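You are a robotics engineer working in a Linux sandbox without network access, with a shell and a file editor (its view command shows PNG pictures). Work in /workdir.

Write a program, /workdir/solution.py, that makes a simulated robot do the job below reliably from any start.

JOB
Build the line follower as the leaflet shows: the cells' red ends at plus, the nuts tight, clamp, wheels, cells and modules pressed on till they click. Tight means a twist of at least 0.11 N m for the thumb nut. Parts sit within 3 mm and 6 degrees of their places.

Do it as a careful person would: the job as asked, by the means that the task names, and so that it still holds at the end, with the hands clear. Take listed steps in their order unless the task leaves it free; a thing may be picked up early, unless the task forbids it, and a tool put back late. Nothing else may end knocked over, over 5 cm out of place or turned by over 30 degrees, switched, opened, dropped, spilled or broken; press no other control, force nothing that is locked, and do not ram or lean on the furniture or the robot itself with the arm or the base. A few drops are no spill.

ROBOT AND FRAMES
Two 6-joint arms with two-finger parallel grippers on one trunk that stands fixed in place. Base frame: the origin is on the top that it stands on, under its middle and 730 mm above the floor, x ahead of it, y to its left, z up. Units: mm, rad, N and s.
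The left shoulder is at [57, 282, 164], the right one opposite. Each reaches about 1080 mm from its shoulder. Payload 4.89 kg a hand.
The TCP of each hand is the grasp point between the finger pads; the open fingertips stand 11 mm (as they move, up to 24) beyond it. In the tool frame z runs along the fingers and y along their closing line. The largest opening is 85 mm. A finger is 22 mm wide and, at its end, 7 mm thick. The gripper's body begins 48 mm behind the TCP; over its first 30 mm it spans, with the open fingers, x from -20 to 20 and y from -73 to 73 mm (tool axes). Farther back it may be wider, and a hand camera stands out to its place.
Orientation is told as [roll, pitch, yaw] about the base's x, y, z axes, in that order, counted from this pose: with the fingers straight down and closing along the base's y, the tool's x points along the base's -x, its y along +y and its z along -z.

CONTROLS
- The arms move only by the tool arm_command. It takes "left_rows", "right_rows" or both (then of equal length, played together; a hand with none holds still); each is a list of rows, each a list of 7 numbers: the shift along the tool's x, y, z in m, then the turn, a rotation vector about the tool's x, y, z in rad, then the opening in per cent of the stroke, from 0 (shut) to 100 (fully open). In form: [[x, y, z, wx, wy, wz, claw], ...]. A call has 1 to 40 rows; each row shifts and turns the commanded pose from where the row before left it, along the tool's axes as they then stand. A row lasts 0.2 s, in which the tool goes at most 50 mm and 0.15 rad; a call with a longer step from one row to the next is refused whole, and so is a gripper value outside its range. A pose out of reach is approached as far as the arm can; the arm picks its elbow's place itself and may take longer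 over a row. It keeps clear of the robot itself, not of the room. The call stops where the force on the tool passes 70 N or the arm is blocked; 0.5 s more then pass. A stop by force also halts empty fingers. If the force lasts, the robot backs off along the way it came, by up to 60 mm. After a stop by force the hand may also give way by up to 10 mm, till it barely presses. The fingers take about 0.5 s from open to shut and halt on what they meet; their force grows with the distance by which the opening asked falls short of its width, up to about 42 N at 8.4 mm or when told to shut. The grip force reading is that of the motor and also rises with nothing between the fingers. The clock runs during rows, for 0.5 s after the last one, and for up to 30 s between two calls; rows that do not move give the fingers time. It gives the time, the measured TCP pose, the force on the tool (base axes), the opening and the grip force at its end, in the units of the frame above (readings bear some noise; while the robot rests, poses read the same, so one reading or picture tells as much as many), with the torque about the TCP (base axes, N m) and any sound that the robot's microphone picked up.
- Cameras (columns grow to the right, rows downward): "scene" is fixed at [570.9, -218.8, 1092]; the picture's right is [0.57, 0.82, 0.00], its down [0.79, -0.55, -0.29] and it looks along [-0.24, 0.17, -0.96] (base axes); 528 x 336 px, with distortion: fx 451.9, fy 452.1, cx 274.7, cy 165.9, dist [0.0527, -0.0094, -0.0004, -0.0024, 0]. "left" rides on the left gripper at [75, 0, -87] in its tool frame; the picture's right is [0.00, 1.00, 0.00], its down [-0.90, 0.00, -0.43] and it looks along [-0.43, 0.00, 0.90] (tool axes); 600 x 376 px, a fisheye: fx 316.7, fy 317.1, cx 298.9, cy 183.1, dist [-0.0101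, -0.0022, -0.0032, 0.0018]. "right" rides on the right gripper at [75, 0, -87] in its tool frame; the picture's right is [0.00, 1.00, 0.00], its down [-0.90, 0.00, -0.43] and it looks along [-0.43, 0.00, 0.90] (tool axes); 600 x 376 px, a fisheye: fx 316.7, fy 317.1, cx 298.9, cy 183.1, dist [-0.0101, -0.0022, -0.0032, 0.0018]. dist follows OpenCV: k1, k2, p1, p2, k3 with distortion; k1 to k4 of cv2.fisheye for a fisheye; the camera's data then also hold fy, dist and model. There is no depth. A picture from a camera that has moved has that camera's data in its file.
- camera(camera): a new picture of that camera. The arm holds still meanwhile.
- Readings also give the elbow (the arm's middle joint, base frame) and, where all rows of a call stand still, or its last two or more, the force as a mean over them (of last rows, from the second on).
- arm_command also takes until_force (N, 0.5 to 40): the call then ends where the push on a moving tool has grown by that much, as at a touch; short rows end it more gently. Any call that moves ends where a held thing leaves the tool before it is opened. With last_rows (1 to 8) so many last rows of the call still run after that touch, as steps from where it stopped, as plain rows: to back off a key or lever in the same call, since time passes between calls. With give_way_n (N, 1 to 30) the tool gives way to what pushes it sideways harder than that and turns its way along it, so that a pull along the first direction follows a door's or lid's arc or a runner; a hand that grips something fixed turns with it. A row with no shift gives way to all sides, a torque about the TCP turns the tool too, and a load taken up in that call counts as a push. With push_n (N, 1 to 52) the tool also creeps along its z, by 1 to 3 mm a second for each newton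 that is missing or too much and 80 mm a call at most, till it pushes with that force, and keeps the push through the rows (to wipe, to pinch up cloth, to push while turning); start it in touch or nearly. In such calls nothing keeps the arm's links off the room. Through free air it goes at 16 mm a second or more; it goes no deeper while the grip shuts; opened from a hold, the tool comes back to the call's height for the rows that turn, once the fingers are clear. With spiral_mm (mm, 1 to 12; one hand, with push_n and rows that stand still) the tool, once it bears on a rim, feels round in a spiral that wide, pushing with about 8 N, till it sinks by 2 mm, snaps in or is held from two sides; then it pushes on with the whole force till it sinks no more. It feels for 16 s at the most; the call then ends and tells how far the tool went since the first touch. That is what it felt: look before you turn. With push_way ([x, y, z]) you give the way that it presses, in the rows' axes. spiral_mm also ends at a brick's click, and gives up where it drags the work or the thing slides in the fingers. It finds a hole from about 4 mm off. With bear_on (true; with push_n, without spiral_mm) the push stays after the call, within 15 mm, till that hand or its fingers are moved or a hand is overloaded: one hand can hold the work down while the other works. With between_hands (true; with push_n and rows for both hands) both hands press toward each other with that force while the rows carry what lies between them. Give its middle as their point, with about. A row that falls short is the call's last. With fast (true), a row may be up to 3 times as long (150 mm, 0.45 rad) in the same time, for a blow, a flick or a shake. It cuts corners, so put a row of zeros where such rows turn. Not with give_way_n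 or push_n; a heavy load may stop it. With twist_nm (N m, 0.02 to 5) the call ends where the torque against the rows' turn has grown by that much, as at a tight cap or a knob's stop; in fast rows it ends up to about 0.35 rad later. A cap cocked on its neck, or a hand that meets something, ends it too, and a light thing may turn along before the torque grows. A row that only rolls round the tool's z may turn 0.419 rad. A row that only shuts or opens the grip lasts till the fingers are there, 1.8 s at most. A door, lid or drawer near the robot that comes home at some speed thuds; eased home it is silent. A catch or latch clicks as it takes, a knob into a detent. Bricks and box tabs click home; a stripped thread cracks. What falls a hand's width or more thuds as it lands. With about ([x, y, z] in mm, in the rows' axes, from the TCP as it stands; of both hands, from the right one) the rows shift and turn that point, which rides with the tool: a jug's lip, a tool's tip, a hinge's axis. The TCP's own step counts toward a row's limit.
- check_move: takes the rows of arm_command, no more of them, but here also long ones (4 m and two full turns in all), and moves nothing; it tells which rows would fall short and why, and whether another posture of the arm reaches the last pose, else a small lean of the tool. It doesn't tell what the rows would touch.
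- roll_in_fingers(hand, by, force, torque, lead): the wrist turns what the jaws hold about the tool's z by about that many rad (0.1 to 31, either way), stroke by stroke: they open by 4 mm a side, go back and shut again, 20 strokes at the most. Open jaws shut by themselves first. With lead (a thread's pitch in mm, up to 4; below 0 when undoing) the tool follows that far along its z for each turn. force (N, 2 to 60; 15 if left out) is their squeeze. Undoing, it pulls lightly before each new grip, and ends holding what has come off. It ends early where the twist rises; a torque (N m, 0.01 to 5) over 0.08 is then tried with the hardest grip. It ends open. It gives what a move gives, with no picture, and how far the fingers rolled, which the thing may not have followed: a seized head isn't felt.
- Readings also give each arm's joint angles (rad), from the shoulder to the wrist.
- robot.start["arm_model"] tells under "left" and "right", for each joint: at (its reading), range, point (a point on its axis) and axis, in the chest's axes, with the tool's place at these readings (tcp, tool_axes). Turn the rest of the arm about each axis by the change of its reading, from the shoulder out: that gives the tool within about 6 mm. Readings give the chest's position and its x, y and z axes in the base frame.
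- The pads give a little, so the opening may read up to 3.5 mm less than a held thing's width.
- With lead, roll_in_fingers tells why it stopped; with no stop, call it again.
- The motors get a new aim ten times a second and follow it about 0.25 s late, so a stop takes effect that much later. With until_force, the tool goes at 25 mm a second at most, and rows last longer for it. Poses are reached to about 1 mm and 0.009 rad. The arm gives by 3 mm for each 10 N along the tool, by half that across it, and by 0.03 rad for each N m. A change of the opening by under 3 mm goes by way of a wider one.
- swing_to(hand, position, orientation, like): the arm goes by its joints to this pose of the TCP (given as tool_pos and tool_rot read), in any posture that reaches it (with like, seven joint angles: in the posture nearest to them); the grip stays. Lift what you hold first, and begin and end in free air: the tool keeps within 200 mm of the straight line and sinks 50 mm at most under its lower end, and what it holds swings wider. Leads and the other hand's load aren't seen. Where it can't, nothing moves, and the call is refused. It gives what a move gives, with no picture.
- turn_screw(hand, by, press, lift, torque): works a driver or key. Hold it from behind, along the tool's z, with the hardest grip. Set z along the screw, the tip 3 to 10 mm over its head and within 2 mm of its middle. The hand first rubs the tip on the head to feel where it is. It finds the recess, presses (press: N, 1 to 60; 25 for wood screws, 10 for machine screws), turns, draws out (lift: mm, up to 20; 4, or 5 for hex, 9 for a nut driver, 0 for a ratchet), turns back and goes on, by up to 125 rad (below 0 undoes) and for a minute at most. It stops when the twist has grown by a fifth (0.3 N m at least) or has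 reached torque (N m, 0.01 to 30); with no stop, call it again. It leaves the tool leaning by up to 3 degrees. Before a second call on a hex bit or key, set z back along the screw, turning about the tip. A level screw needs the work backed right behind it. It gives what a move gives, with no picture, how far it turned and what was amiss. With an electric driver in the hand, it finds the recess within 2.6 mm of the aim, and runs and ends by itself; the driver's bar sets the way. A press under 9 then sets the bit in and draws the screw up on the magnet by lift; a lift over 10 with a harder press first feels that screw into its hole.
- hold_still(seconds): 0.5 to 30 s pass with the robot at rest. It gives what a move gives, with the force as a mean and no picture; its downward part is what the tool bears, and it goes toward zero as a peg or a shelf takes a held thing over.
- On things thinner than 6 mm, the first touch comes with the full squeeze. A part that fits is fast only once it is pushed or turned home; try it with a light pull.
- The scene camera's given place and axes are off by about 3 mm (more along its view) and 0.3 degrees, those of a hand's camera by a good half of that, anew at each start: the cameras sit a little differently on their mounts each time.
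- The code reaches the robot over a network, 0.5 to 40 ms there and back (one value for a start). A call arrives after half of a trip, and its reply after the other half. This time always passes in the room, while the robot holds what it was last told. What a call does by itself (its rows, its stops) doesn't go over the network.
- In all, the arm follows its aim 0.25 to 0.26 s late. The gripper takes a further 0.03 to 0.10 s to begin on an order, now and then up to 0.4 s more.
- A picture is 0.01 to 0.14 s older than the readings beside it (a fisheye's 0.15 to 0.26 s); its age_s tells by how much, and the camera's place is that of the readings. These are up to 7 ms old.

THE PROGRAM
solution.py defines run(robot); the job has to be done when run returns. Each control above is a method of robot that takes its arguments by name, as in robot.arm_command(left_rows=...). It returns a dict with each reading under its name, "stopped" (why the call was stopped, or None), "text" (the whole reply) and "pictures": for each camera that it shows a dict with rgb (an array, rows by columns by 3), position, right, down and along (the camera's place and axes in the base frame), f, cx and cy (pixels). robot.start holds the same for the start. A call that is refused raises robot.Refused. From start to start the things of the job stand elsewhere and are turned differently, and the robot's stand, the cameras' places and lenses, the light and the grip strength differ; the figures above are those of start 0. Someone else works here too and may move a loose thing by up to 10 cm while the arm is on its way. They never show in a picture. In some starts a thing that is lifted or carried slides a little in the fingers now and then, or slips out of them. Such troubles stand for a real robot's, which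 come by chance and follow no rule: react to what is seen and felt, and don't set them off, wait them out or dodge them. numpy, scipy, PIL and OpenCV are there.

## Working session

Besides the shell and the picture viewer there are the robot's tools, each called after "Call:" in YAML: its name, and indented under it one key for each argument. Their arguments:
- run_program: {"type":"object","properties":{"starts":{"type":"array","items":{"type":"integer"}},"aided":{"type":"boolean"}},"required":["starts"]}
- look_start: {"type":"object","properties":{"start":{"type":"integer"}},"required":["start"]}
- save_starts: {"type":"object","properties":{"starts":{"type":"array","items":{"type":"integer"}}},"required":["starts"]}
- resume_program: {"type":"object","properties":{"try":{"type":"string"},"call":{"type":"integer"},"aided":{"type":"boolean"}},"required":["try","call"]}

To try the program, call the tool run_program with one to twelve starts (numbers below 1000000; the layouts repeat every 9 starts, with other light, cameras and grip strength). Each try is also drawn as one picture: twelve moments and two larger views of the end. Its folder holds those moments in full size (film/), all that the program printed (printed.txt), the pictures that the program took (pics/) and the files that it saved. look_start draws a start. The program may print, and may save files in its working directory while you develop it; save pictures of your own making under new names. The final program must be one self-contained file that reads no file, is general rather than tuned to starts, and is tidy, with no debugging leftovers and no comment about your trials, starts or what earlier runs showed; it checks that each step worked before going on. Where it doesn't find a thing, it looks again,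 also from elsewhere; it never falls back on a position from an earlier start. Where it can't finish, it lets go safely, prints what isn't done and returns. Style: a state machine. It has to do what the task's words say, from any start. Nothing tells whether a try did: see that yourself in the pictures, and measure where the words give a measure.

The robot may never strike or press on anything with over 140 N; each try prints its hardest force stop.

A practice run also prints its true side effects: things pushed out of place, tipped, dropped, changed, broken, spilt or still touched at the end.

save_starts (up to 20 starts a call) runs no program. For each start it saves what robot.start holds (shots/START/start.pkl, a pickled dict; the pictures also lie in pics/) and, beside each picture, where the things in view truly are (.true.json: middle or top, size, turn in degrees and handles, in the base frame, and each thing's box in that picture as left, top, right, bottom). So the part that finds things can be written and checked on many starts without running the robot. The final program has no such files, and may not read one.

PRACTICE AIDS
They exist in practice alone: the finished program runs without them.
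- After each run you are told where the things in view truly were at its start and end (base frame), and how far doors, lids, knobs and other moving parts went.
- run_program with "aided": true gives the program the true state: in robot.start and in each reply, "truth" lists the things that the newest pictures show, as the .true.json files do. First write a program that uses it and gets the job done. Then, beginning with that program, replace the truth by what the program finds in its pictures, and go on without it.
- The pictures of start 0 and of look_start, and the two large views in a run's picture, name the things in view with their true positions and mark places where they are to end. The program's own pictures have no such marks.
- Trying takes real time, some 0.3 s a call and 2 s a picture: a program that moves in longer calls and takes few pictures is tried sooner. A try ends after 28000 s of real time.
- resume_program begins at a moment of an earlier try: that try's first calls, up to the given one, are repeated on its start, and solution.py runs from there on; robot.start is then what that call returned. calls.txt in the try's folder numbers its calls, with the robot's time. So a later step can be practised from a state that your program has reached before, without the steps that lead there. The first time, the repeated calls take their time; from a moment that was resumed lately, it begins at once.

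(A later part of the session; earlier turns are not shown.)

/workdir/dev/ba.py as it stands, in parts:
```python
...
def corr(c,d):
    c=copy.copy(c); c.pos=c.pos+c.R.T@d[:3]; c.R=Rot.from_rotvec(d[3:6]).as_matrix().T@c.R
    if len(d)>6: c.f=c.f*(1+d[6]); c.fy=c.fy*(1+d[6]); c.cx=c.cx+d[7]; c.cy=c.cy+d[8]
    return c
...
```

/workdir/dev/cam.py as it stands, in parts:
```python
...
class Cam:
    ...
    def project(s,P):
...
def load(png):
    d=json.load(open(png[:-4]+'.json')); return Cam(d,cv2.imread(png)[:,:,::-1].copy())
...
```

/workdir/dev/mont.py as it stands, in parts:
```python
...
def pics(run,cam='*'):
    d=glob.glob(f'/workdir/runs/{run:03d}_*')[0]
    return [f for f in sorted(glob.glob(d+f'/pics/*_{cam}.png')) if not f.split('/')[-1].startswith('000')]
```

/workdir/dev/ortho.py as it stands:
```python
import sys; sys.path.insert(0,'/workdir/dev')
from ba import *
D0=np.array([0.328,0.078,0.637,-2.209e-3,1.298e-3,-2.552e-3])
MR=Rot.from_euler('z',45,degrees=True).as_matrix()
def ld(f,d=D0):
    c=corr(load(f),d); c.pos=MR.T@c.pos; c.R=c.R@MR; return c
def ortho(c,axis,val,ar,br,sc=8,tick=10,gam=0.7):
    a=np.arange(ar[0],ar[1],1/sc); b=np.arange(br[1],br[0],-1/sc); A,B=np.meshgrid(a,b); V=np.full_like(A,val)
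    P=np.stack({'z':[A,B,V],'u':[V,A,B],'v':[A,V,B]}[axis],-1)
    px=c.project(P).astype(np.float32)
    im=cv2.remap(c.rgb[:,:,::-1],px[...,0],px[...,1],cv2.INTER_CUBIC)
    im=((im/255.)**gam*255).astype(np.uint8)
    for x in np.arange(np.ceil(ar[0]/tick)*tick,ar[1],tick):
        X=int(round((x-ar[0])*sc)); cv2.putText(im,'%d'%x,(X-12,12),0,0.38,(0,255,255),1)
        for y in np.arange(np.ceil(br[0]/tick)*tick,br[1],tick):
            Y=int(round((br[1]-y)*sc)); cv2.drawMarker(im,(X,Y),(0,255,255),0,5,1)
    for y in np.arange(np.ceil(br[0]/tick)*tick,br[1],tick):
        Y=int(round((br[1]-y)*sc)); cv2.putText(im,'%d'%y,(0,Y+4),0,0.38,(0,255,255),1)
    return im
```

View /workdir/v/a.png

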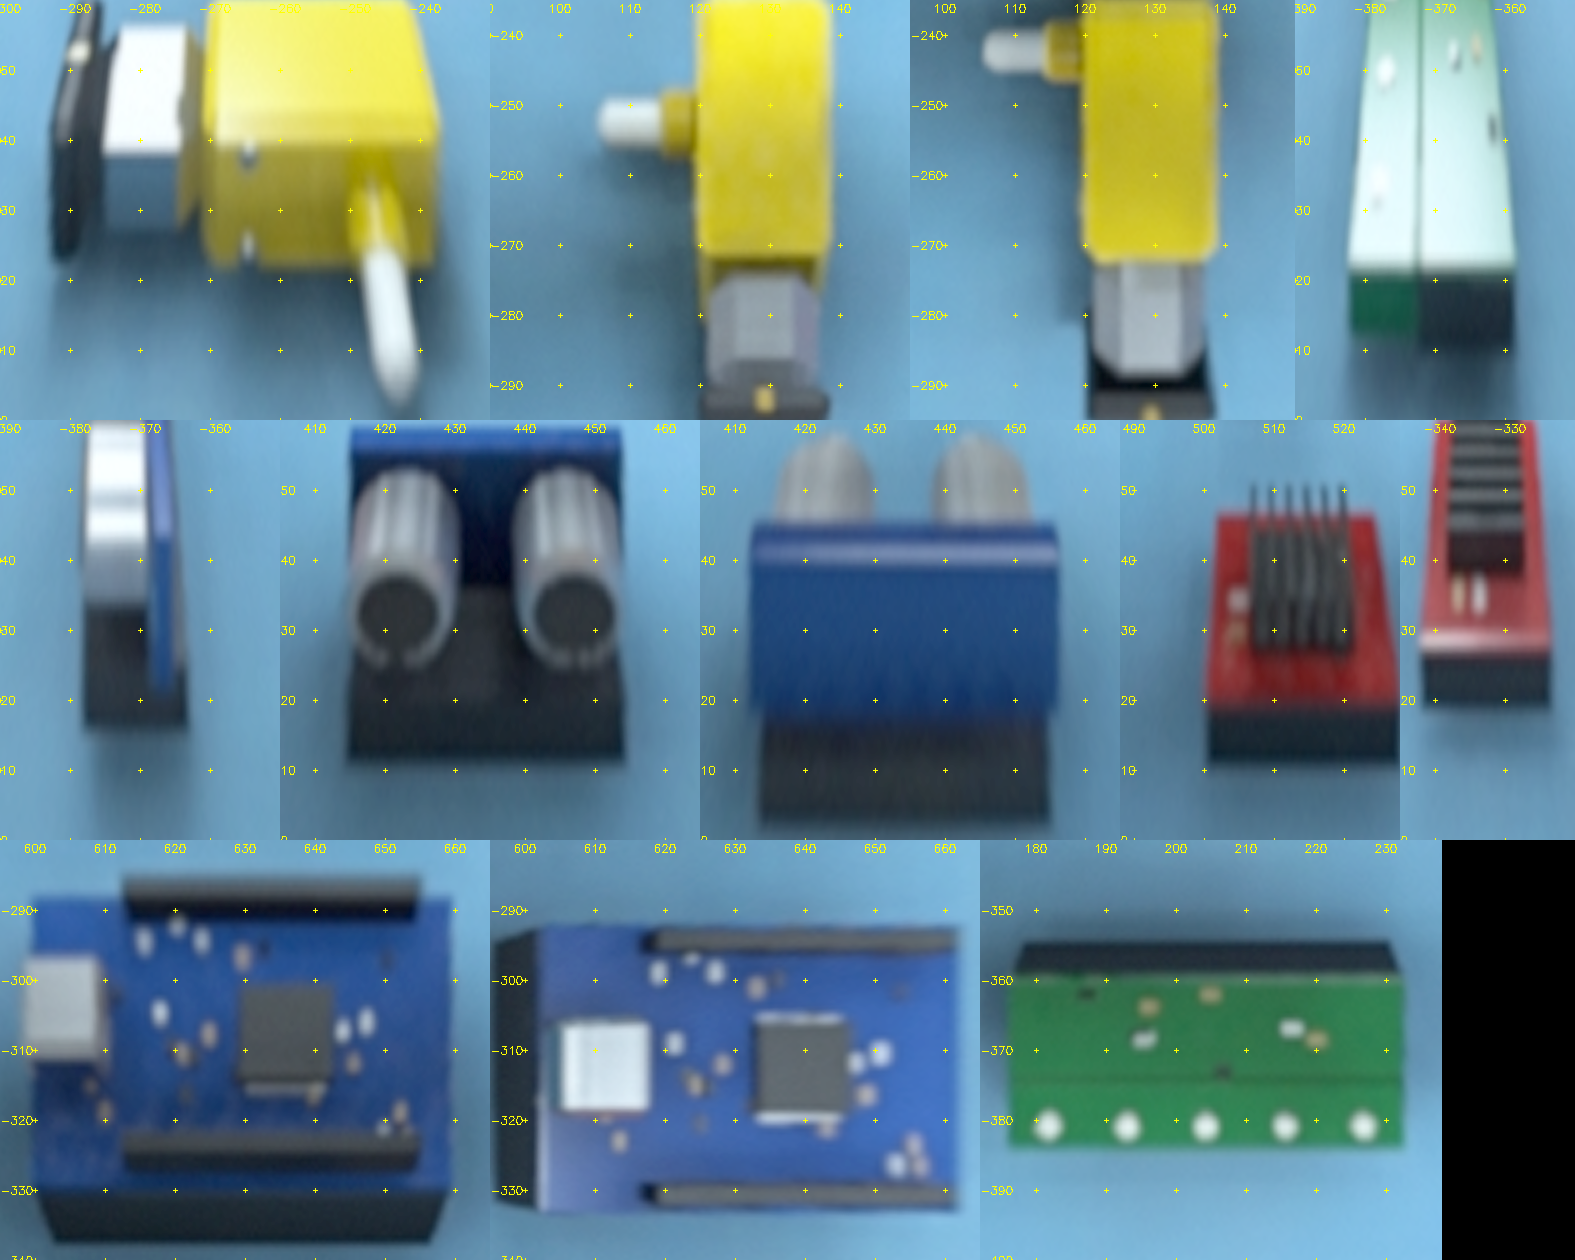

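```bash
mkdir -p /workdir/src; cd /workdir; cat > src/a_geometry.py <<'EOF'
import itertools

import cv2
import numpy as np
from scipy.spatial.transform import Rotation

# ------------------------------------------------------------------------------------------------
# Poses are 4 x 4 matrices in mm.
# ------------------------------------------------------------------------------------------------

X, Y, Z = np.eye(3)


def unit(v):
    return v / (np.linalg.norm(v, axis=-1, keepdims=True) + 1e-12)


def spin(vector):
    return cv2.Rodrigues(np.asarray(vector, float))[0]


def spin_vector(R):
    return Rotation.from_matrix(R).as_rotvec()


def pose(p=(0, 0, 0), R=np.eye(3)):
    T = np.eye(4)
    T[:3, :3], T[:3, 3] = R, p
    return T


def turn(axis, degrees):
    return pose(R=spin(axis * np.radians(degrees)))


def shift(x=0.0, y=0.0, z=0.0):
    return pose((x, y, z))


def inverse(T):
    return pose(-T[:3, :3].T @ T[:3, 3], T[:3, :3].T)


def apply(T, points):
    return np.asarray(points, float) @ T[:3, :3].T + T[:3, 3]


def moved(T, by):
    return pose(T[:3, 3] + by, T[:3, :3])


def nudged(T, step):
    """T shifted by step[:3] and turned about its own origin by step[3:], both in the base's axes."""
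    return pose(T[:3, 3] + step[:3], spin(step[3:]) @ T[:3, :3])


def gap(A, B):
    """The step that takes A to B."""
    return np.r_[B[:3, 3] - A[:3, 3], spin_vector(B[:3, :3] @ A[:3, :3].T)]


def angle_between(a, b):
    return np.degrees(np.arccos(np.clip(unit(a) @ unit(b), -1, 1)))


# ------------------------------------------------------------------------------------------------
# Shapes are unions of coloured boxes and cylinders.
# ------------------------------------------------------------------------------------------------

def box(centre, size, colour):
    return -1, centre, size, colour


def rod(axis, centre, diameter, length, colour):
    size = [diameter] * 3
    size[axis] = length
    return axis, centre, size, colour


class Shape:
    def __init__(self, solids):
        self.axis = np.array([s[0] for s in solids])
        self.centre = np.array([s[1] for s in solids], float)
        self.half = np.array([s[2] for s in solids], float) / 2
        self.colour = np.array([s[3] for s in solids], float)
        self.radial = ((np.arange(3) != self.axis[:, None]) & (self.axis[:, None] >= 0)).astype(float)
        self.radius = (self.half * self.radial).max(1)
        self.low, self.high = (self.centre - self.half).min(0), (self.centre + self.half).max(0)
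        self.middle, self.reach = (self.low + self.high) / 2, np.linalg.norm(self.high - self.low) / 2
        self.edges = self._edges()

    def _edges(self, spacing=1.8):
        """Samples along all sharp edges: the solid, the place in its unit box and the tangent."""
        solid, place, tangent = [], [], []
        for i, (axis, half) in enumerate(zip(self.axis, self.half)):
            for a in range(3) if axis < 0 else [axis]:
                b, c = (a + 1) % 3, (a + 2) % 3
                A, B, C = np.eye(3)[[a, b, c]]
                if axis < 0:
                    n = int(min(2 * half[a] / spacing, 4 + half[a] / 2))
                    for t, s, r in itertools.product((np.arange(n) + 1) / (n + 1) * 2 - 1, (-1, 1), (-1, 1)):
                        solid.append(i), place.append(t * A + s * B + r * C), tangent.append(A)
                else:
                    n = int(np.clip(2 * np.pi * half[b] / spacing, 12, 60))
                    for t, s in itertools.product(np.arange(n) * 2 * np.pi / n, (-1, 1)):
                        solid.append(i), place.append(s * A + np.cos(t) * B + np.sin(t) * C)
                        tangent.append(np.cos(t) * C - np.sin(t) * B)
        return np.array(solid), np.array(place), np.array(tangent)

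    def outline(self, eye):
        """The sharp edges and the cylinders' contour lines as seen from eye."""
        solid, place, tangent = ([a] for a in self.edges)
        for i in np.flatnonzero(self.axis >= 0):
            A, away = np.eye(3)[self.axis[i]], (eye - self.centre[i]) * self.radial[i]
            lean = self.radius[i] / (np.linalg.norm(away) + 1e-9)
            n = int(self.half[i] @ A)
            if lean < 0.7 and n:
                along = ((np.arange(n) + 1) / (n + 1) * 2 - 1)[:, None] * A
                for s in (-1, 1):
                    place.append(along + unit(away) * lean + s * np.cross(A, unit(away)) * np.sqrt(1 - lean ** 2))
                    solid.append(np.full(n, i)), tangent.append(np.tile(A, (n, 1)))
        return np.concatenate(solid), np.concatenate(place), np.concatenate(tangent)

    def points(self, solid, place):
        return self.centre[solid] + self.half[solid] * place

    def cast(self, eye, rays):
        """Depth, solid and surface normal of each ray's first hit; the depth is inf for a miss."""
        rays = np.where(np.abs(rays) < 1e-9, 1e-9, rays)
        offset = self.centre - eye
        mid = [np.outer(1 / rays[:, a], offset[:, a]) for a in range(3)]
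        span = [np.outer(1 / np.abs(rays[:, a]), self.half[:, a]) for a in range(3)]
        enters = [m - s for m, s in zip(mid, span)]
        leave = np.minimum(np.minimum(mid[0] + span[0], mid[1] + span[1]), mid[2] + span[2])
        a, b = rays ** 2 @ self.radial.T + 1e-12, rays @ (offset * self.radial).T
        square = b * b - a * ((offset ** 2 * self.radial).sum(1) - self.radius ** 2)
        root, is_round = np.sqrt(np.maximum(square, 0)), self.axis >= 0
        enters.append(np.where(is_round, np.where(square > 0, (b - root) / a, np.inf), -np.inf))
        leave = np.minimum(leave, np.where(is_round, (b + root) / a, np.inf))
        enter = np.maximum(np.maximum(enters[0], enters[1]), np.maximum(enters[2], enters[3]))
        enter = np.where((enter < leave) & (enter > 0), enter, np.inf)
        rows, solid = np.arange(len(rays)), enter.argmin(1)
        depth = enter[rows, solid]
        face = np.argmax([e[rows, solid] for e in enters], axis=0)
        flat = -np.eye(4)[face][:, :3] * np.sign(rays)
        curved = unit((rays * np.minimum(depth, 1e4)[:, None] - offset[solid]) * self.radial[solid])
        return depth, solid, np.where((face == 3)[:, None], curved, flat)

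    def distance(self, points):
        """Distance of each point from the shape, below 0 inside it."""
        d = np.abs(points[:, None] - self.centre)
        across = np.linalg.norm(d * self.radial, axis=2, keepdims=True) - self.radius[:, None]
        d = np.where(self.radial > 0, across / np.where(across > 0, np.sqrt(2), 1), d - self.half)
        return (np.linalg.norm(np.maximum(d, 0), axis=2) + np.minimum(d.max(2), 0)).min(1)
EOF
cat > dev/fit0.py <<'EOF'
import sys; sys.path.insert(0,'/workdir/dev'); sys.path.insert(0,'/workdir/src')
from a_geometry import *
from ortho import ld,D0,pics,np,cv2,corr,load,MR
import copy
from scipy.optimize import least_squares
MAT=np.array([85.,150,195])
def hits(eye,rays,items):
    depth=np.where(rays[:,2]<-1e-3,(9-eye[2])/np.minimum(rays[:,2],-1e-3),1e5); col=np.tile(MAT,(len(rays),1)); who=np.full(len(rays),-1); sol=who.copy(); nz=np.ones(len(rays))
    for k,(sh,T) in enumerate(items):
        e=apply(inverse(T),eye); r=rays@T[:3,:3]; o=sh.middle-e
        near=np.flatnonzero(o@o-(r@o)**2<sh.reach**2)
        if not len(near): continue
        d,s,n=sh.cast(e,r[near]); m=d<depth[near]; i=near[m]
        depth[i]=d[m]; who[i]=k; sol[i]=s[m]; nz[i]=n[m]@T[2,:3]; col[i]=sh.colour[s[m]]*(0.6+0.4*np.maximum(nz[i],0))[:,None]
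    return depth,col,who,sol,nz
def sample(img,px):
    sh=px.shape[:-1]; p=px.reshape(-1,sh[-1],2).astype(np.float32)
    return cv2.remap(img,p[...,0],p[...,1],cv2.INTER_CUBIC,borderMode=cv2.BORDER_REPLICATE).reshape(*sh,3)
def measure(c,sh,T,others,rng):
    so,pl,tg=sh.outline(apply(inverse(T),c.pos))
    P=apply(T,sh.points(so,pl)); px=c.project(P)
    ok=(px[:,0]>8)&(px[:,0]<592)&(px[:,1]>8)&(px[:,1]<360)&~((px[:,1]>222)&((px[:,0]<200)|(px[:,0]>396)))
    so,pl,tg,P,px=so[ok],pl[ok],tg[ok],P[ok],px[ok]
    items=[(sh,T)]+others
    dist=np.linalg.norm(P-c.pos,axis=1)
    ok=hits(c.pos,unit(P-c.pos),items)[0]>dist-0.3
    so,pl,tg,P,px=so[ok],pl[ok],tg[ok],P[ok],px[ok]
    if not len(so): return so,pl,px,px,np.zeros(0)
    t=c.project(P+0.1*tg@T[:3,:3].T)-px; t=unit(t); n=t[:,::-1]*[1,-1]
    offs=np.array([-2.2,-.6,.6,2.2])
    col=hits(c.pos,c.ray(px[:,None]+n[:,None]*offs[:,None]).reshape(-1,3),items)[1].reshape(-1,4,3)
    e=col[:,2]-col[:,1]; en=np.linalg.norm(e,axis=1)
    clean=np.linalg.norm(col[:,0]-col[:,1],axis=1)+np.linalg.norm(col[:,3]-col[:,2],axis=1)<0.7*en
    ok=(en>25)&clean
    so,pl,px,t,n,e=so[ok],pl[ok],px[ok],t[ok],n[ok],e[ok]
    if not len(so): return so,pl,px,px,np.zeros(0)
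    s=np.arange(-rng-1,rng+1.01,0.25)
    img=c.rgb.astype(np.float32)
    prof=sum(sample(img,px[:,None]+n[:,None]*s[:,None]+t[:,None]*k) for k in (-1,0,1))/3
    g=((prof[:,6:]-prof[:,:-6])*unit(e)[:,None]).sum(2); s=s[3:-3]
    peak=(g[:,1:-1]>=g[:,2:])&(g[:,1:-1]>g[:,:-2])
    j=np.argmax(g[:,1:-1]*peak*np.exp(-.5*(s[1:-1]/rng)**2),1)+1; r=np.arange(len(j))
    a,b,d=g[r,j-1],g[r,j],g[r,j+1]
    off=s[j]+0.25*np.clip(0.5*(a-d)/(a-2*b+d-1e-9),-1,1)
    ok=peak[r,j-1]&(b>10)
    return so[ok],pl[ok],(px+n*off[:,None])[ok],n[ok],np.minimum(b[ok]/50,1)
def fitshape(make,par,free,cams,others=[],rngs=(5,3,2,1.5),camfree=False,prior=3):
    par=dict(par); par0=dict(par); d=np.zeros(6)
    def build(v):
        q=dict(par); q.update(zip(free,v)); sol=make(type('P',(),q))
        return np.array([s[1] for s in sol],float),np.array([s[2] for s in sol],float)/2,shift(q['u'],q['v'],q['z'])@turn(Z,q['yaw'])@turn(X,q.get('rx',0))@turn(Y,q.get('ry',0)),sol
    for rng in rngs:
        v0=np.array([par[k] for k in free],float); _,_,T,sol=build(v0); sh=Shape(sol)
        M=[measure(corr(c,d),sh,T,others,rng) for c in cams]
        def res(v):
            ce,ha,T,_=build(v[:len(free)]); dd=v[len(free):] if camfree else d
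            out=[((corr(c,dd).project(apply(T,ce[so]+ha[so]*pl))-px)*n).sum(1)*w for c,(so,pl,px,n,w) in zip(cams,M) if len(so)]
            return np.concatenate(out+[(v[:len(free)]-[par0[k] for k in free])/prior*0.3])
        s=least_squares(res,np.r_[v0,d] if camfree else v0,loss='cauchy',f_scale=0.3+rng*0.1,x_scale='jac',max_nfev=15)
        par.update(zip(free,s.x))
        if camfree: d=s.x[len(free):]
    sd=np.sqrt(np.diag(np.linalg.inv(s.jac.T@s.jac)))*0.4
    print('n',len(s.fun),'med %.2f'%np.median(abs(s.fun)),' '.join('%s=%.2f%s'%(k,par[k],'(%.1f)'%e if e>0.15 else '') for k,e in zip(free,sd)),d[:3] if camfree else '',d[3:]*1000 if camfree else '')
    _,_,T,sol=build([par[k] for k in free])
    return par,Shape(sol),T,d
def overlay(c,sh,T,sc=3,size=None,others=[]):
    so,pl,tg=sh.outline(apply(inverse(T),c.pos)); P=apply(T,sh.points(so,pl))
    ok=hits(c.pos,unit(P-c.pos),[(sh,T)]+others)[0]>np.linalg.norm(P-c.pos,axis=1)-0.3
    px=c.project(P[ok]); im=cv2.resize(((c.rgb[:,:,::-1]/255.)**.7*255).astype(np.uint8),None,fx=sc,fy=sc,interpolation=cv2.INTER_CUBIC)
    for q in (px+.5)*sc-.5: cv2.circle(im,(int(round(q[0]*16)),int(round(q[1]*16))),14,(255,0,255),-1,cv2.LINE_AA,4)
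    if size:
        m=(c.project(apply(T,sh.middle))*sc); im=cv2.getRectSubPix(im,size,(float(m[0]),float(m[1])))
    return im
def colours(cams,sh,T,others=[]):
    acc={}
    for c in cams:
        g=np.stack(np.meshgrid(np.arange(0,600,1.),np.arange(0,225,1.)),-1).reshape(-1,2)
        m=c.project(apply(T,sh.middle)); g=g[np.linalg.norm(g-m,axis=1)<sh.reach*2.6+20]
        if not len(g): continue
        d,col,who,sol,nz=hits(c.pos,c.ray(g),[(sh,T)]+others); rgb=c.rgb[g[:,1].astype(int),g[:,0].astype(int)].astype(float)
        gain=MAT/np.median(rgb[who<0],0)
        for s in np.unique(sol[who==0]):
            for top in (0,1):
                m=(who==0)&(sol==s)&((nz>.7)==top)
                if m.sum()>10: acc.setdefault((tuple(sh.colour[s].astype(int).tolist()),top),[]).append(np.median(rgb[m],0)*gain)
    for k in sorted(acc): print('   colour',k,np.median(acc[k],0).round(0),len(acc[k]))
EOF
cat > dev/fit_chassis.py <<'EOF'
from fit0 import *
RED=(215,55,50);BLK=(45,45,48);GREY=(135,145,160);WH=(235,235,235);ST=(150,140,150);DG=(80,85,90)
def make(p):
    s=[box((0,0,-p.th/2),(p.w,p.l,p.th),RED),box((p.hx,p.hy,p.hh/2),(p.hw,p.hd,p.hh),BLK)]
    for k in (-1,1):
        s+=[rod(2,(k*p.sx,p.s1,p.sh/2),p.sd,p.sh,ST),rod(2,(k*p.sx,p.s2,p.sh/2),p.sd,p.sh,ST)]
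        s+=[rod(2,(k*p.px,p.py,p.ph/2),p.pd,p.ph,RED),rod(2,(k*p.px,p.py,p.qh/2),p.qd,p.qh,RED)]
        for j in (-1,1):
            s+=[box((k*p.mx+j*(p.mw+p.mt)/2,p.my,p.mh/2),(p.mt,p.ml+2*p.mt,p.mh),RED),box((k*p.mx,p.my+j*(p.ml+p.mt)/2,p.mh/2),(p.mw,p.mt,p.mh),RED)]
        s+=[box((k*p.jx,p.jy,p.jz-10),(p.jw,p.jl,20),GREY),box((k*p.kx,p.ky,p.jz-10),(p.kw,p.jw,20),GREY),box((k*p.lx,p.ly,p.jz-10),(p.lw,p.jw,20),GREY)]
    for y in (p.c1,p.c2):
        s+=[box((p.cx,y,p.bh/2),(2*p.ex,p.bw,p.bh),DG),box((p.cx+p.ex,y,p.eh/2),(p.et,p.ew,p.eh),WH),box((p.cx-p.ex,y,p.eh/2),(p.et,p.ew,p.eh),BLK)]
        s+=[box((p.cx+a*p.fx,y+b*p.fy,p.fh/2),(p.fw,p.ft,p.fh),BLK) for a in(-1,1) for b in (-1,1)]
    return s
par=dict(u=219.1,v=-252.3,z=30,yaw=0,th=3,w=90,l=183,hx=0,hy=-83.5,hh=6,hw=24,hd=5,sx=34,s1=82,s2=-65,sh=46,sd=5,px=10,py=40,ph=22,pd=12,qh=31,qd=6,
 mx=31.5,my=38.5,mw=20,ml=62,mt=2,mh=6,jx=49,jy=-16,jz=29,jw=5,jl=58,kx=31,ky=95,kw=20,lx=36.5,ly=-95,lw=13,c1=-13.5,c2=-44,cx=0,bh=2,bw=7,ex=35.5,eh=19,et=4,ew=15,fx=24.5,fy=10.5,fh=10,fw=6,ft=2)
if __name__=='__main__':
    C=[ld(f) for f in pics(6)]
    par,sh,T,d=fitshape(make,par,['u','v','z','yaw','w','l'],C,rngs=(5,3))
    par,sh,T,d=fitshape(make,par,[k for k in par if k!='cx'],C,rngs=(5,4,3,2,1.5),camfree=True)
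    print(D0+d); np.save('/workdir/dev/d0.npy',D0+d)
    C=[corr(c,d) for c in C]; colours(C,sh,T)
    cv2.imwrite('/workdir/v/a.png',np.vstack([np.hstack([overlay(C[i],sh,T,2.5,(900,560)) for i in r]) for r in ((1,5),(8,13))]))
    import json; json.dump(par,open('/workdir/dev/chassis.json','w'))
EOF
cd dev; export OMP_NUM_THREADS=1; time python3 fit_chassis.py
```

```text
n 13112 med 0.58 u=219.06 v=-252.85 z=28.40 yaw=-0.05 w=92.00 l=184.69  
n 12587 med 0.22 u=219.11 v=-252.40 z=28.48 yaw=-0.10 th=3.00 w=91.55 l=184.61 hx=-0.01 hy=-84.49 hh=7.23 hw=25.78 hd=4.51 sx=34.00 s1=82.32 s2=-65.71 sh=46.98 sd=4.68 px=9.98 py=38.24 ph=21.22 pd=10.56 qh=30.24 qd=5.68 mx=31.56 my=38.74 mw=19.24 ml=60.93 mt=3.38 mh=5.58 jx=50.11 jy=-17.28(0.5) jz=30.26 jw=2.94 jl=56.78(1.0) kx=28.62 ky=93.96 kw=16.51(0.3) lx=34.28(0.3) ly=-93.64 lw=9.15(0.5) c1=-13.83 c2=-44.80 bh=1.24 bw=7.85 ex=35.37 eh=16.78 et=4.32 ew=15.81 fx=24.00 fy=11.14 fh=11.98 fw=5.73 ft=2.81 [ 0.313 -0.325  0.06 ] [-0.788 -1.696 -0.694]
[ 0.641 -0.247  0.697 -0.003 -0.    -0.003]
   colour ((45, 45, 48), 0) [47. 18. 19.] 134
   colour ((45, 45, 48), 1) [68. 61. 68.] 124
   colour ((80, 85, 90), 0) [93. 42. 46.] 21
   colour ((80, 85, 90), 1) [68. 75. 84.] 25
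   colour ((135, 145, 160), 0) [ 93. 148. 195.] 58
   colour ((135, 145, 160), 1) [ 91. 151. 200.] 47
   colour ((150, 140, 150), 0) [103.  47.  58.] 36
   colour ((150, 140, 150), 1) [116. 138. 157.] 24
   colour ((215, 55, 50), 0) [103.  19.  16.] 146
   colour ((215, 55, 50), 1) [157.  46.  45.] 157
   colour ((235, 235, 235), 0) [108.  84.  90.] 19
   colour ((235, 235, 235), 1) [217. 228. 249.] 13
real	0m30.812s
user	0m25.868s
sys	0m4.764s
```

View /workdir/v/a.png

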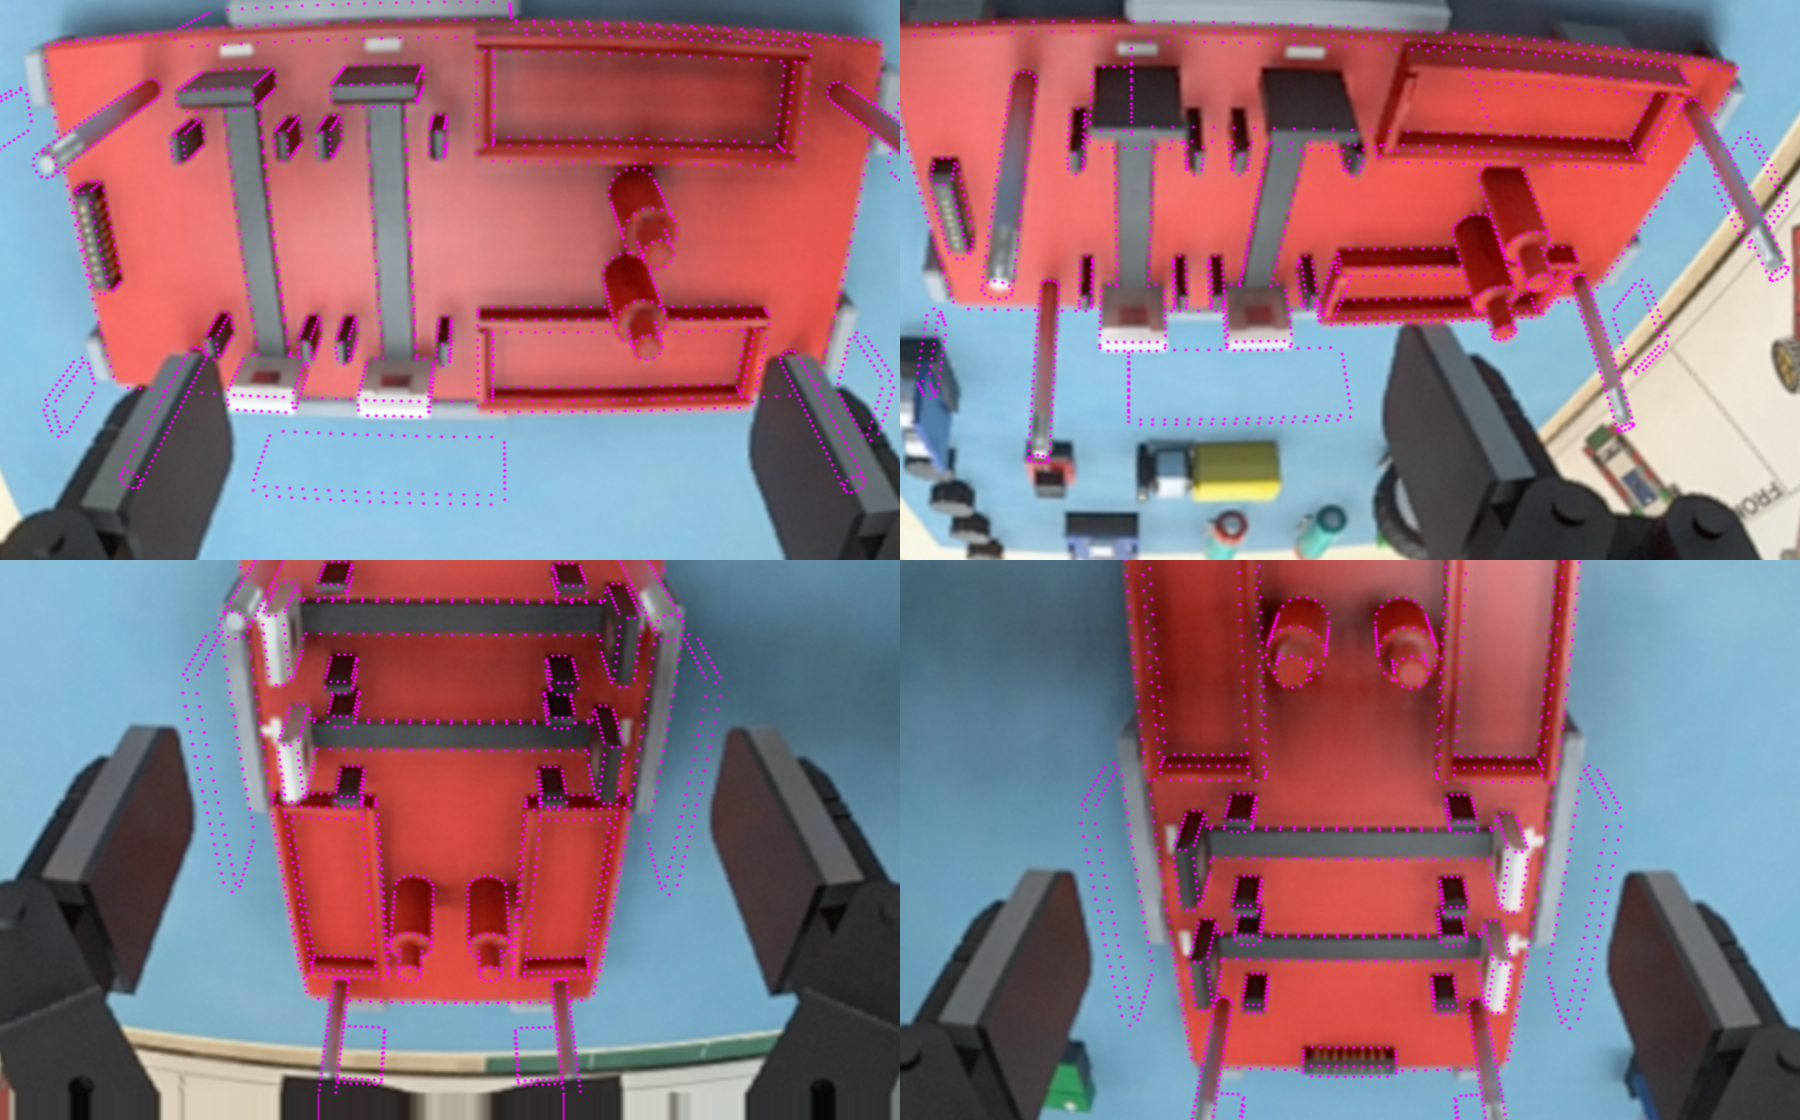

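```bash
cd /workdir/dev; export OMP_NUM_THREADS=1; sed -i 's/jz=29/jz=-0.5/; s/z=30,/z=28.5,/; s/w=90,l=183/w=92,l=185/; s/py=40/py=38.3/; s/RED=(215,55,50)/RED=(170,45,42)/; s/GREY=(135,145,160)/GREY=(150,158,175)/; s/ST=(150,140,150)/ST=(140,120,135)/' fit_chassis.py; python3 fit_chassis.py | head -3; cp ../v/a.png ../v/b.png
cat > fit_parts.py <<'EOF'
from fit0 import *
import fit_chassis,json
d2=np.load('d2.npy'); P=pics(7)
C=[ld(f,d2) for f in P[:36]]
par=json.load(open('chassis.json')); par['u']+=100
par,ch,Tc,d=fitshape(fit_chassis.make,par,['u','v','z','yaw'],C,rngs=(6,4,2,1.5),camfree=True)
C=[corr(c,d) for c in C]
BLK=(35,37,42);WH=(225,232,240);YE=(215,190,35);GR=(40,130,65);BL=(35,70,150);RD=(175,40,40);SI=(170,175,185)
M={}
M['deck']=(lambda p:[box((0,0,p.t/2),(p.nw,2*p.cy,p.t),WH)]+[box((0,k*p.cy,p.t/2),(p.w,p.cw,p.t),WH) for k in(-1,1)]+[rod(2,(a*p.hx,b*p.hy,p.t/2),p.hd,p.t+.1,(55,80,105)) for a in(-1,1) for b in(-1,1)]+[box((0,p.ay,p.ah/2),(p.aw,p.al,p.ah),BLK),box((0,p.by,p.bh/2),(p.bw,p.bl,p.bh),BLK),box((0,p.ey,p.eh/2),(p.ew,p.el,p.eh),BLK)],
  dict(u=9.5,v=-205,z=9,yaw=0,t=4,nw=52,cy=74,w=90,cw=20,hx=34,hy=74,hd=6,ay=0,ah=15,aw=13,al=35,by=61,bh=11,bw=13,bl=6,ey=-70,eh=11,ew=21,el=5),'')
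M['motor']=(lambda p:[box((0,p.gy,p.h/2),(p.w,p.gl,p.h),YE),rod(1,(0,p.cy,p.h/2),p.cd,p.cl,SI),box((0,p.ey,p.h/2),(p.w,p.el,p.eh),BLK),rod(0,(-p.sl/2,p.sy,p.sz),p.sd,p.sl,WH),rod(0,(-p.bl/2,p.sy,p.sz),p.bd,p.bl,YE)],
  dict(u=129.5,v=-264,z=9,yaw=0,gy=11.5,h=22,w=19,gl=37,cy=-17,cd=18,cl=20,ey=-29,el=3,eh=22,sl=25,sy=19,sz=11,sd=5.4,bl=14.5,bd=9),'v')
M['sensor']=(lambda p:[box((0,0,p.h-.8),(p.w,p.l,1.6),GR),box((0,p.by,p.h/2-.8),(p.w,p.bl,p.h-1.6),BLK),box((0,p.gy,p.h/2),(p.w,p.gl,p.h-2),GR)],dict(u=204.5,v=-371,z=9,yaw=0,h=13,w=56,l=24,by=5,bl=14,gy=-7,gl=10),'')
M['sonar']=(lambda p:[box((0,0,p.h/2),(p.w,p.l,p.h),BLK),box((0,p.py,(p.ph+p.h)/2),(p.pw,p.pt,p.ph-p.h),BL)]+[rod(1,(k*p.ex,p.ey,p.ez),p.ed,p.el,SI) for k in(-1,1)]+[rod(1,(k*p.ex,p.ey,p.ez),p.fd,p.el+.1,BLK) for k in(-1,1)],dict(u=434,v=-370.5,z=9,yaw=0,h=10,w=40,l=14,py=3.5,ph=32,pw=43,pt=3,ex=11.5,ey=-2.5,ez=22,ed=15,el=9,fd=11),'')
M['driver']=(lambda p:[box((0,0,p.h/2-.8),(p.w,p.l,p.h-1.6),BLK),box((0,0,p.h-.8),(p.w,p.l,1.6),RD),box((p.sx,p.sy,p.sh/2),(p.sw,p.sl,p.sh),BLK)],dict(u=513.5,v=-333,z=9,yaw=0,h=11,w=27,l=19,sx=0,sy=0,sh=20,sw=14,sl=11),'')
M['ctl']=(lambda p:[box((0,0,p.h/2-.8),(p.w,p.l,p.h-1.6),BLK),box((0,0,p.h-.8),(p.w,p.l,1.6),BL),box((0,p.uy,p.h+p.uh/2),(p.uw,p.ul,p.uh),SI),box((0,p.cy,p.h+.7),(p.cw,p.cw,1.4),BLK)]+[box((k*p.rx,p.ry,p.h+p.rh/2),(p.rw,p.rl,p.rh),BLK) for k in(-1,1)],dict(u=630,v=-312,z=9,yaw=90,h=14,w=40,l=58,uy=24,uh=5,uw=12,ul=11,cy=-6,cw=13,rx=17,ry=-3,rh=6,rw=3,rl=40),'')
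M['clamp']=(lambda p:[box((0,0,p.h/2),(p.w,p.l,p.h),(50,155,60))]+[rod(2,(k*p.hx,0,p.h/2),p.hd,p.h+.1,(10,40,15)) for k in(-1,1)],dict(u=630,v=-132,z=9,yaw=0,h=10,w=80,l=18,hx=10,hd=7),'')
M['cell']=(lambda p:[rod(0,(-p.rl/2,0,0),p.d,p.l-p.rl,(20,140,135)),rod(0,(p.l/2-p.rl/2,0,0),p.d,p.rl,(200,35,30))],dict(u=630,v=-243,z=18,yaw=180,d=18,l=65,rl=10),'')
M['wheel']=(lambda p:[rod(2,(0,0,0),p.d,p.w,(28,29,32)),rod(2,(0,0,-p.w/2),p.gd,.2,(160,170,185)),rod(2,(0,0,p.w/2),p.yd,.2,(120,100,20)),rod(2,(0,0,-p.w/2),p.hd,.4,(20,20,20))],dict(u=117.5,v=-159.5,z=37,yaw=0,ry=-87,rx=0,d=56,w=18,gd=43,yd=43,hd=6),'')
M['pillar']=(lambda p:[rod(2,(0,0,p.h/2),p.d,p.h,(95,125,160)),rod(2,(0,0,p.h),p.td,.1,(200,205,215)),rod(2,(0,0,p.h),p.hd,.2,(50,55,65))],dict(u=130.5,v=-370,z=9,yaw=0,h=36,d=14,td=13,hd=6.5),'yaw')
M['nut']=(lambda p:[rod(2,(0,0,p.h/2),p.d,p.h,(48,50,55))],dict(u=510,v=-385,z=9,yaw=0,h=14,d=22),'yaw')
ims=[]
for n,(mk,par,fix) in M.items():
    cs=[c for c in C if np.linalg.norm(c.pos-[par['u'],par['v'],par['z']])<215 and np.linalg.norm(c.project(np.array([par['u'],par['v'],20.]))-[300,160])<150]
    print(n,len(cs))
    par,sh,T,_=fitshape(mk,par,['u','v'],cs,rngs=(5,3))
    par,sh,T,_=fitshape(mk,par,[k for k in par if k not in (fix,'z')],cs,rngs=(4,3,2,1.5))
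    colours(cs,sh,T)
    cs.sort(key=lambda c:np.linalg.norm(c.project(T[:3,3])-[300,183]))
    ims+=[overlay(c,sh,T,2 if n!='deck' else 1,(300,260)) for c in cs[:3]]
while len(ims)%6: ims.append(ims[0]*0)
cv2.imwrite('/workdir/v/a.png',np.vstack([np.hstack(ims[i:i+6]) for i in range(0,len(ims),6)]))
EOF
python3 fit_parts.py
```

```text
n 14928 med 0.59 u=219.04 v=-252.82 z=28.45 yaw=-0.07 w=92.21 l=184.77  
n 13517 med 0.21 u=219.10 v=-252.44 z=28.39 yaw=-0.10 th=3.97(0.2) w=90.91 l=184.16 hx=-0.00 hy=-84.44 hh=7.31 hw=25.76 hd=4.55 sx=34.00 s1=82.32 s2=-65.65 sh=44.85 sd=4.73 px=9.97 py=38.26 ph=21.29 pd=10.54 qh=30.29 qd=5.64 mx=31.53 my=38.77 mw=19.29 ml=61.01 mt=3.27 mh=5.56 jx=49.61 jy=-17.22 jz=-1.46 jw=5.67 jl=58.65 kx=29.91 ky=96.61 kw=19.63 lx=37.82 ly=-96.26 lw=13.06 c1=-13.78 c2=-44.74 bh=1.45 bw=7.55 ex=35.37 eh=16.79 et=4.34 ew=15.79 fx=23.99 fy=11.14 fh=12.06 fw=5.74 ft=2.80 [ 0.26  -0.239  0.134] [-0.259 -1.426 -0.43 ]
[ 0.588 -0.161  0.771 -0.002 -0.    -0.003]
n 6605 med 0.26 u=319.29 v=-254.08 z=30.12(0.5) yaw=-0.05 [ 0.117 -0.091 -0.013] [-0.257 -0.525 -0.195]
deck 8
n 2476 med 0.93 u=9.60 v=-205.41  
n 2277 med 0.20 u=9.22 v=-205.70 yaw=-0.05 t=5.68 nw=52.13 cy=73.98 w=90.10 cw=20.04 hx=33.98 hy=73.91 hd=5.85 ay=-0.10 ah=15.36 aw=13.70 al=35.56 by=59.98 bh=11.46 bw=13.46 bl=7.54 ey=-69.07 eh=11.33 ew=21.45 el=5.77  
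   colour ((35, 37, 42), 0) [72. 78. 74.] 20
   colour ((35, 37, 42), 1) [ 64.  80. 100.] 20
   colour ((55, 80, 105), 1) [ 67.  96. 128.] 22
   colour ((225, 232, 240), 0) [ 64.  99. 133.] 13
   colour ((225, 232, 240), 1) [205. 248. 304.] 20
motor 3
n 343 med 0.53 u=129.17 v=-264.59  
n 345 med 0.18 u=129.05 yaw=-0.03 gy=11.39 h=22.34 w=18.71 gl=37.02 cy=-16.91 cd=18.34(0.3) cl=16.83(0.3) ey=-28.51 el=3.05(0.2) eh=26.04(0.3) sl=23.96(0.2) sy=18.83 sz=13.44(0.3) sd=5.75(0.3) bl=14.81 bd=7.93(0.3)  
   colour ((35, 37, 42), 0) [26. 41. 49.] 3
   colour ((35, 37, 42), 1) [57. 79. 93.] 3
   colour ((170, 175, 185), 0) [ 80. 100. 114.] 3
   colour ((170, 175, 185), 1) [136. 153. 158.] 3
   colour ((215, 190, 35), 0) [100.  95.  31.] 6
   colour ((215, 190, 35), 1) [174. 169.  29.] 6
   colour ((225, 232, 240), 0) [132. 148. 148.] 3
   colour ((225, 232, 240), 1) [181. 204. 214.] 3
sensor 5
n 409 med 0.53 u=204.65 v=-370.33  
n 366 med 0.18 u=204.30 v=-370.66 yaw=0.02 h=13.98 w=55.95 l=24.09 by=4.51(0.2) bl=12.81(0.4) gy=-5.96(0.2) gl=8.03(0.3)  
   colour ((35, 37, 42), 0) [16. 31. 40.] 4
   colour ((40, 130, 65), 0) [15. 59. 51.] 9
   colour ((40, 130, 65), 1) [ 28. 120.  70.] 5
sonar 5
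n 680 med 0.56 u=434.17 v=-370.95  
n 602 med 0.19 u=434.13 v=-370.33 yaw=-0.08 h=10.79(0.2) w=40.16 l=13.07 py=2.75 ph=32.44 pw=43.64 pt=3.14 ex=12.47 ey=-3.15(1.8) ez=23.81 ed=15.64 el=9.29(3.6) fd=11.35  
   colour ((35, 37, 42), 0) [24. 30. 35.] 9
   colour ((35, 37, 42), 1) [20. 27. 41.] 5
   colour ((35, 70, 150), 0) [ 15.  46. 100.] 5
   colour ((35, 70, 150), 1) [ 38.  72. 133.] 5
   colour ((170, 175, 185), 0) [ 90. 114. 138.] 10
   colour ((170, 175, 185), 1) [139. 163. 177.] 10
driver 6
n 462 med 0.86 u=514.52 v=-332.43  
n 434 med 0.21 u=514.29 v=-332.69 yaw=0.00(0.2) h=12.21 w=27.61 l=19.54 sx=-0.14 sy=-0.05 sh=20.78 sw=15.86 sl=12.49  
   colour ((35, 37, 42), 0) [28. 28. 36.] 12
   colour ((35, 37, 42), 1) [48. 49. 53.] 6
   colour ((175, 40, 40), 0) [91. 37. 43.] 6
   colour ((175, 40, 40), 1) [128.  44.  48.] 6
ctl 5
n 458 med 0.85 u=629.50 v=-312.02  
n 309 med 0.34 u=627.83(0.2) v=-311.51 yaw=91.93(0.2) h=16.62(0.2) w=39.39(0.3) l=57.07(0.3) uy=9.41(268435455.2) uh=0.91(17.6) uw=10.99(4.3) ul=-10.21(268435452.9) cy=-6.99(0.2) cw=12.48(0.2) rx=17.30 ry=-4.62(0.2) rh=5.47(0.2) rw=3.46 rl=42.64(0.4)  
   colour ((35, 37, 42), 0) [34. 61. 96.] 19
   colour ((35, 37, 42), 1) [60. 75. 95.] 14
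   colour ((35, 70, 150), 0) [ 32.  71. 147.] 5
   colour ((35, 70, 150), 1) [ 35.  76. 160.] 5
clamp 2
n 223 med 0.46 u=629.85 v=-131.58  
n 207 med 0.14 u=629.33 v=-132.51 yaw=-0.06 h=11.46 w=79.50(0.2) l=17.88 hx=10.02 hd=6.11  
   colour ((10, 40, 15), 1) [ 2. 38.  7.] 4
   colour ((50, 155, 60), 0) [10. 52. 40.] 2
   colour ((50, 155, 60), 1) [ 58. 158.  95.] 2
cell 4
n 433 med 0.63 u=630.31 v=-243.38  
n 379 med 0.22 u=629.21 v=-243.60 yaw=180.12 d=19.44 l=62.84 rl=10.04  
   colour ((20, 140, 135), 0) [ 23.  95. 110.] 4
   colour ((20, 140, 135), 1) [ 37. 186. 197.] 4
   colour ((200, 35, 30), 0) [88. 47. 59.] 4
   colour ((200, 35, 30), 1) [191.  50.  42.] 4
wheel 2
n 214 med 0.52 u=116.92 v=-159.74  
n 204 med 0.17 u=117.31 v=-159.76 yaw=-0.02(0.2) ry=-87.71(0.2) rx=-0.01(4.0) d=56.03 w=16.74 gd=43.00(4.0) yd=42.52(0.2) hd=6.00(4.0)  
   colour ((28, 29, 32), 0) [26. 32. 35.] 2
   colour ((28, 29, 32), 1) [39. 48. 55.] 2
   colour ((120, 100, 20), 0) [73. 70. 10.] 1
   colour ((120, 100, 20), 1) [59. 57. 26.] 1
pillar 5
n 506 med 0.65 u=130.35 v=-370.67  
n 588 med 0.23 u=130.23 v=-370.72 h=37.59 d=13.39 td=13.42 hd=5.35  
   colour ((50, 55, 65), 1) [64. 78. 89.] 5
   colour ((95, 125, 160), 0) [ 55.  96. 130.] 5
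   colour ((200, 205, 215), 1) [165. 187. 195.] 5
nut 8
n 519 med 0.70 u=509.43 v=-385.76  
n 471 med 0.35 u=509.23 v=-385.67 h=15.37 d=22.27  
   colour ((48, 50, 55), 0) [22. 37. 50.] 8
   colour ((48, 50, 55), 1) [59. 70. 81.] 8
```

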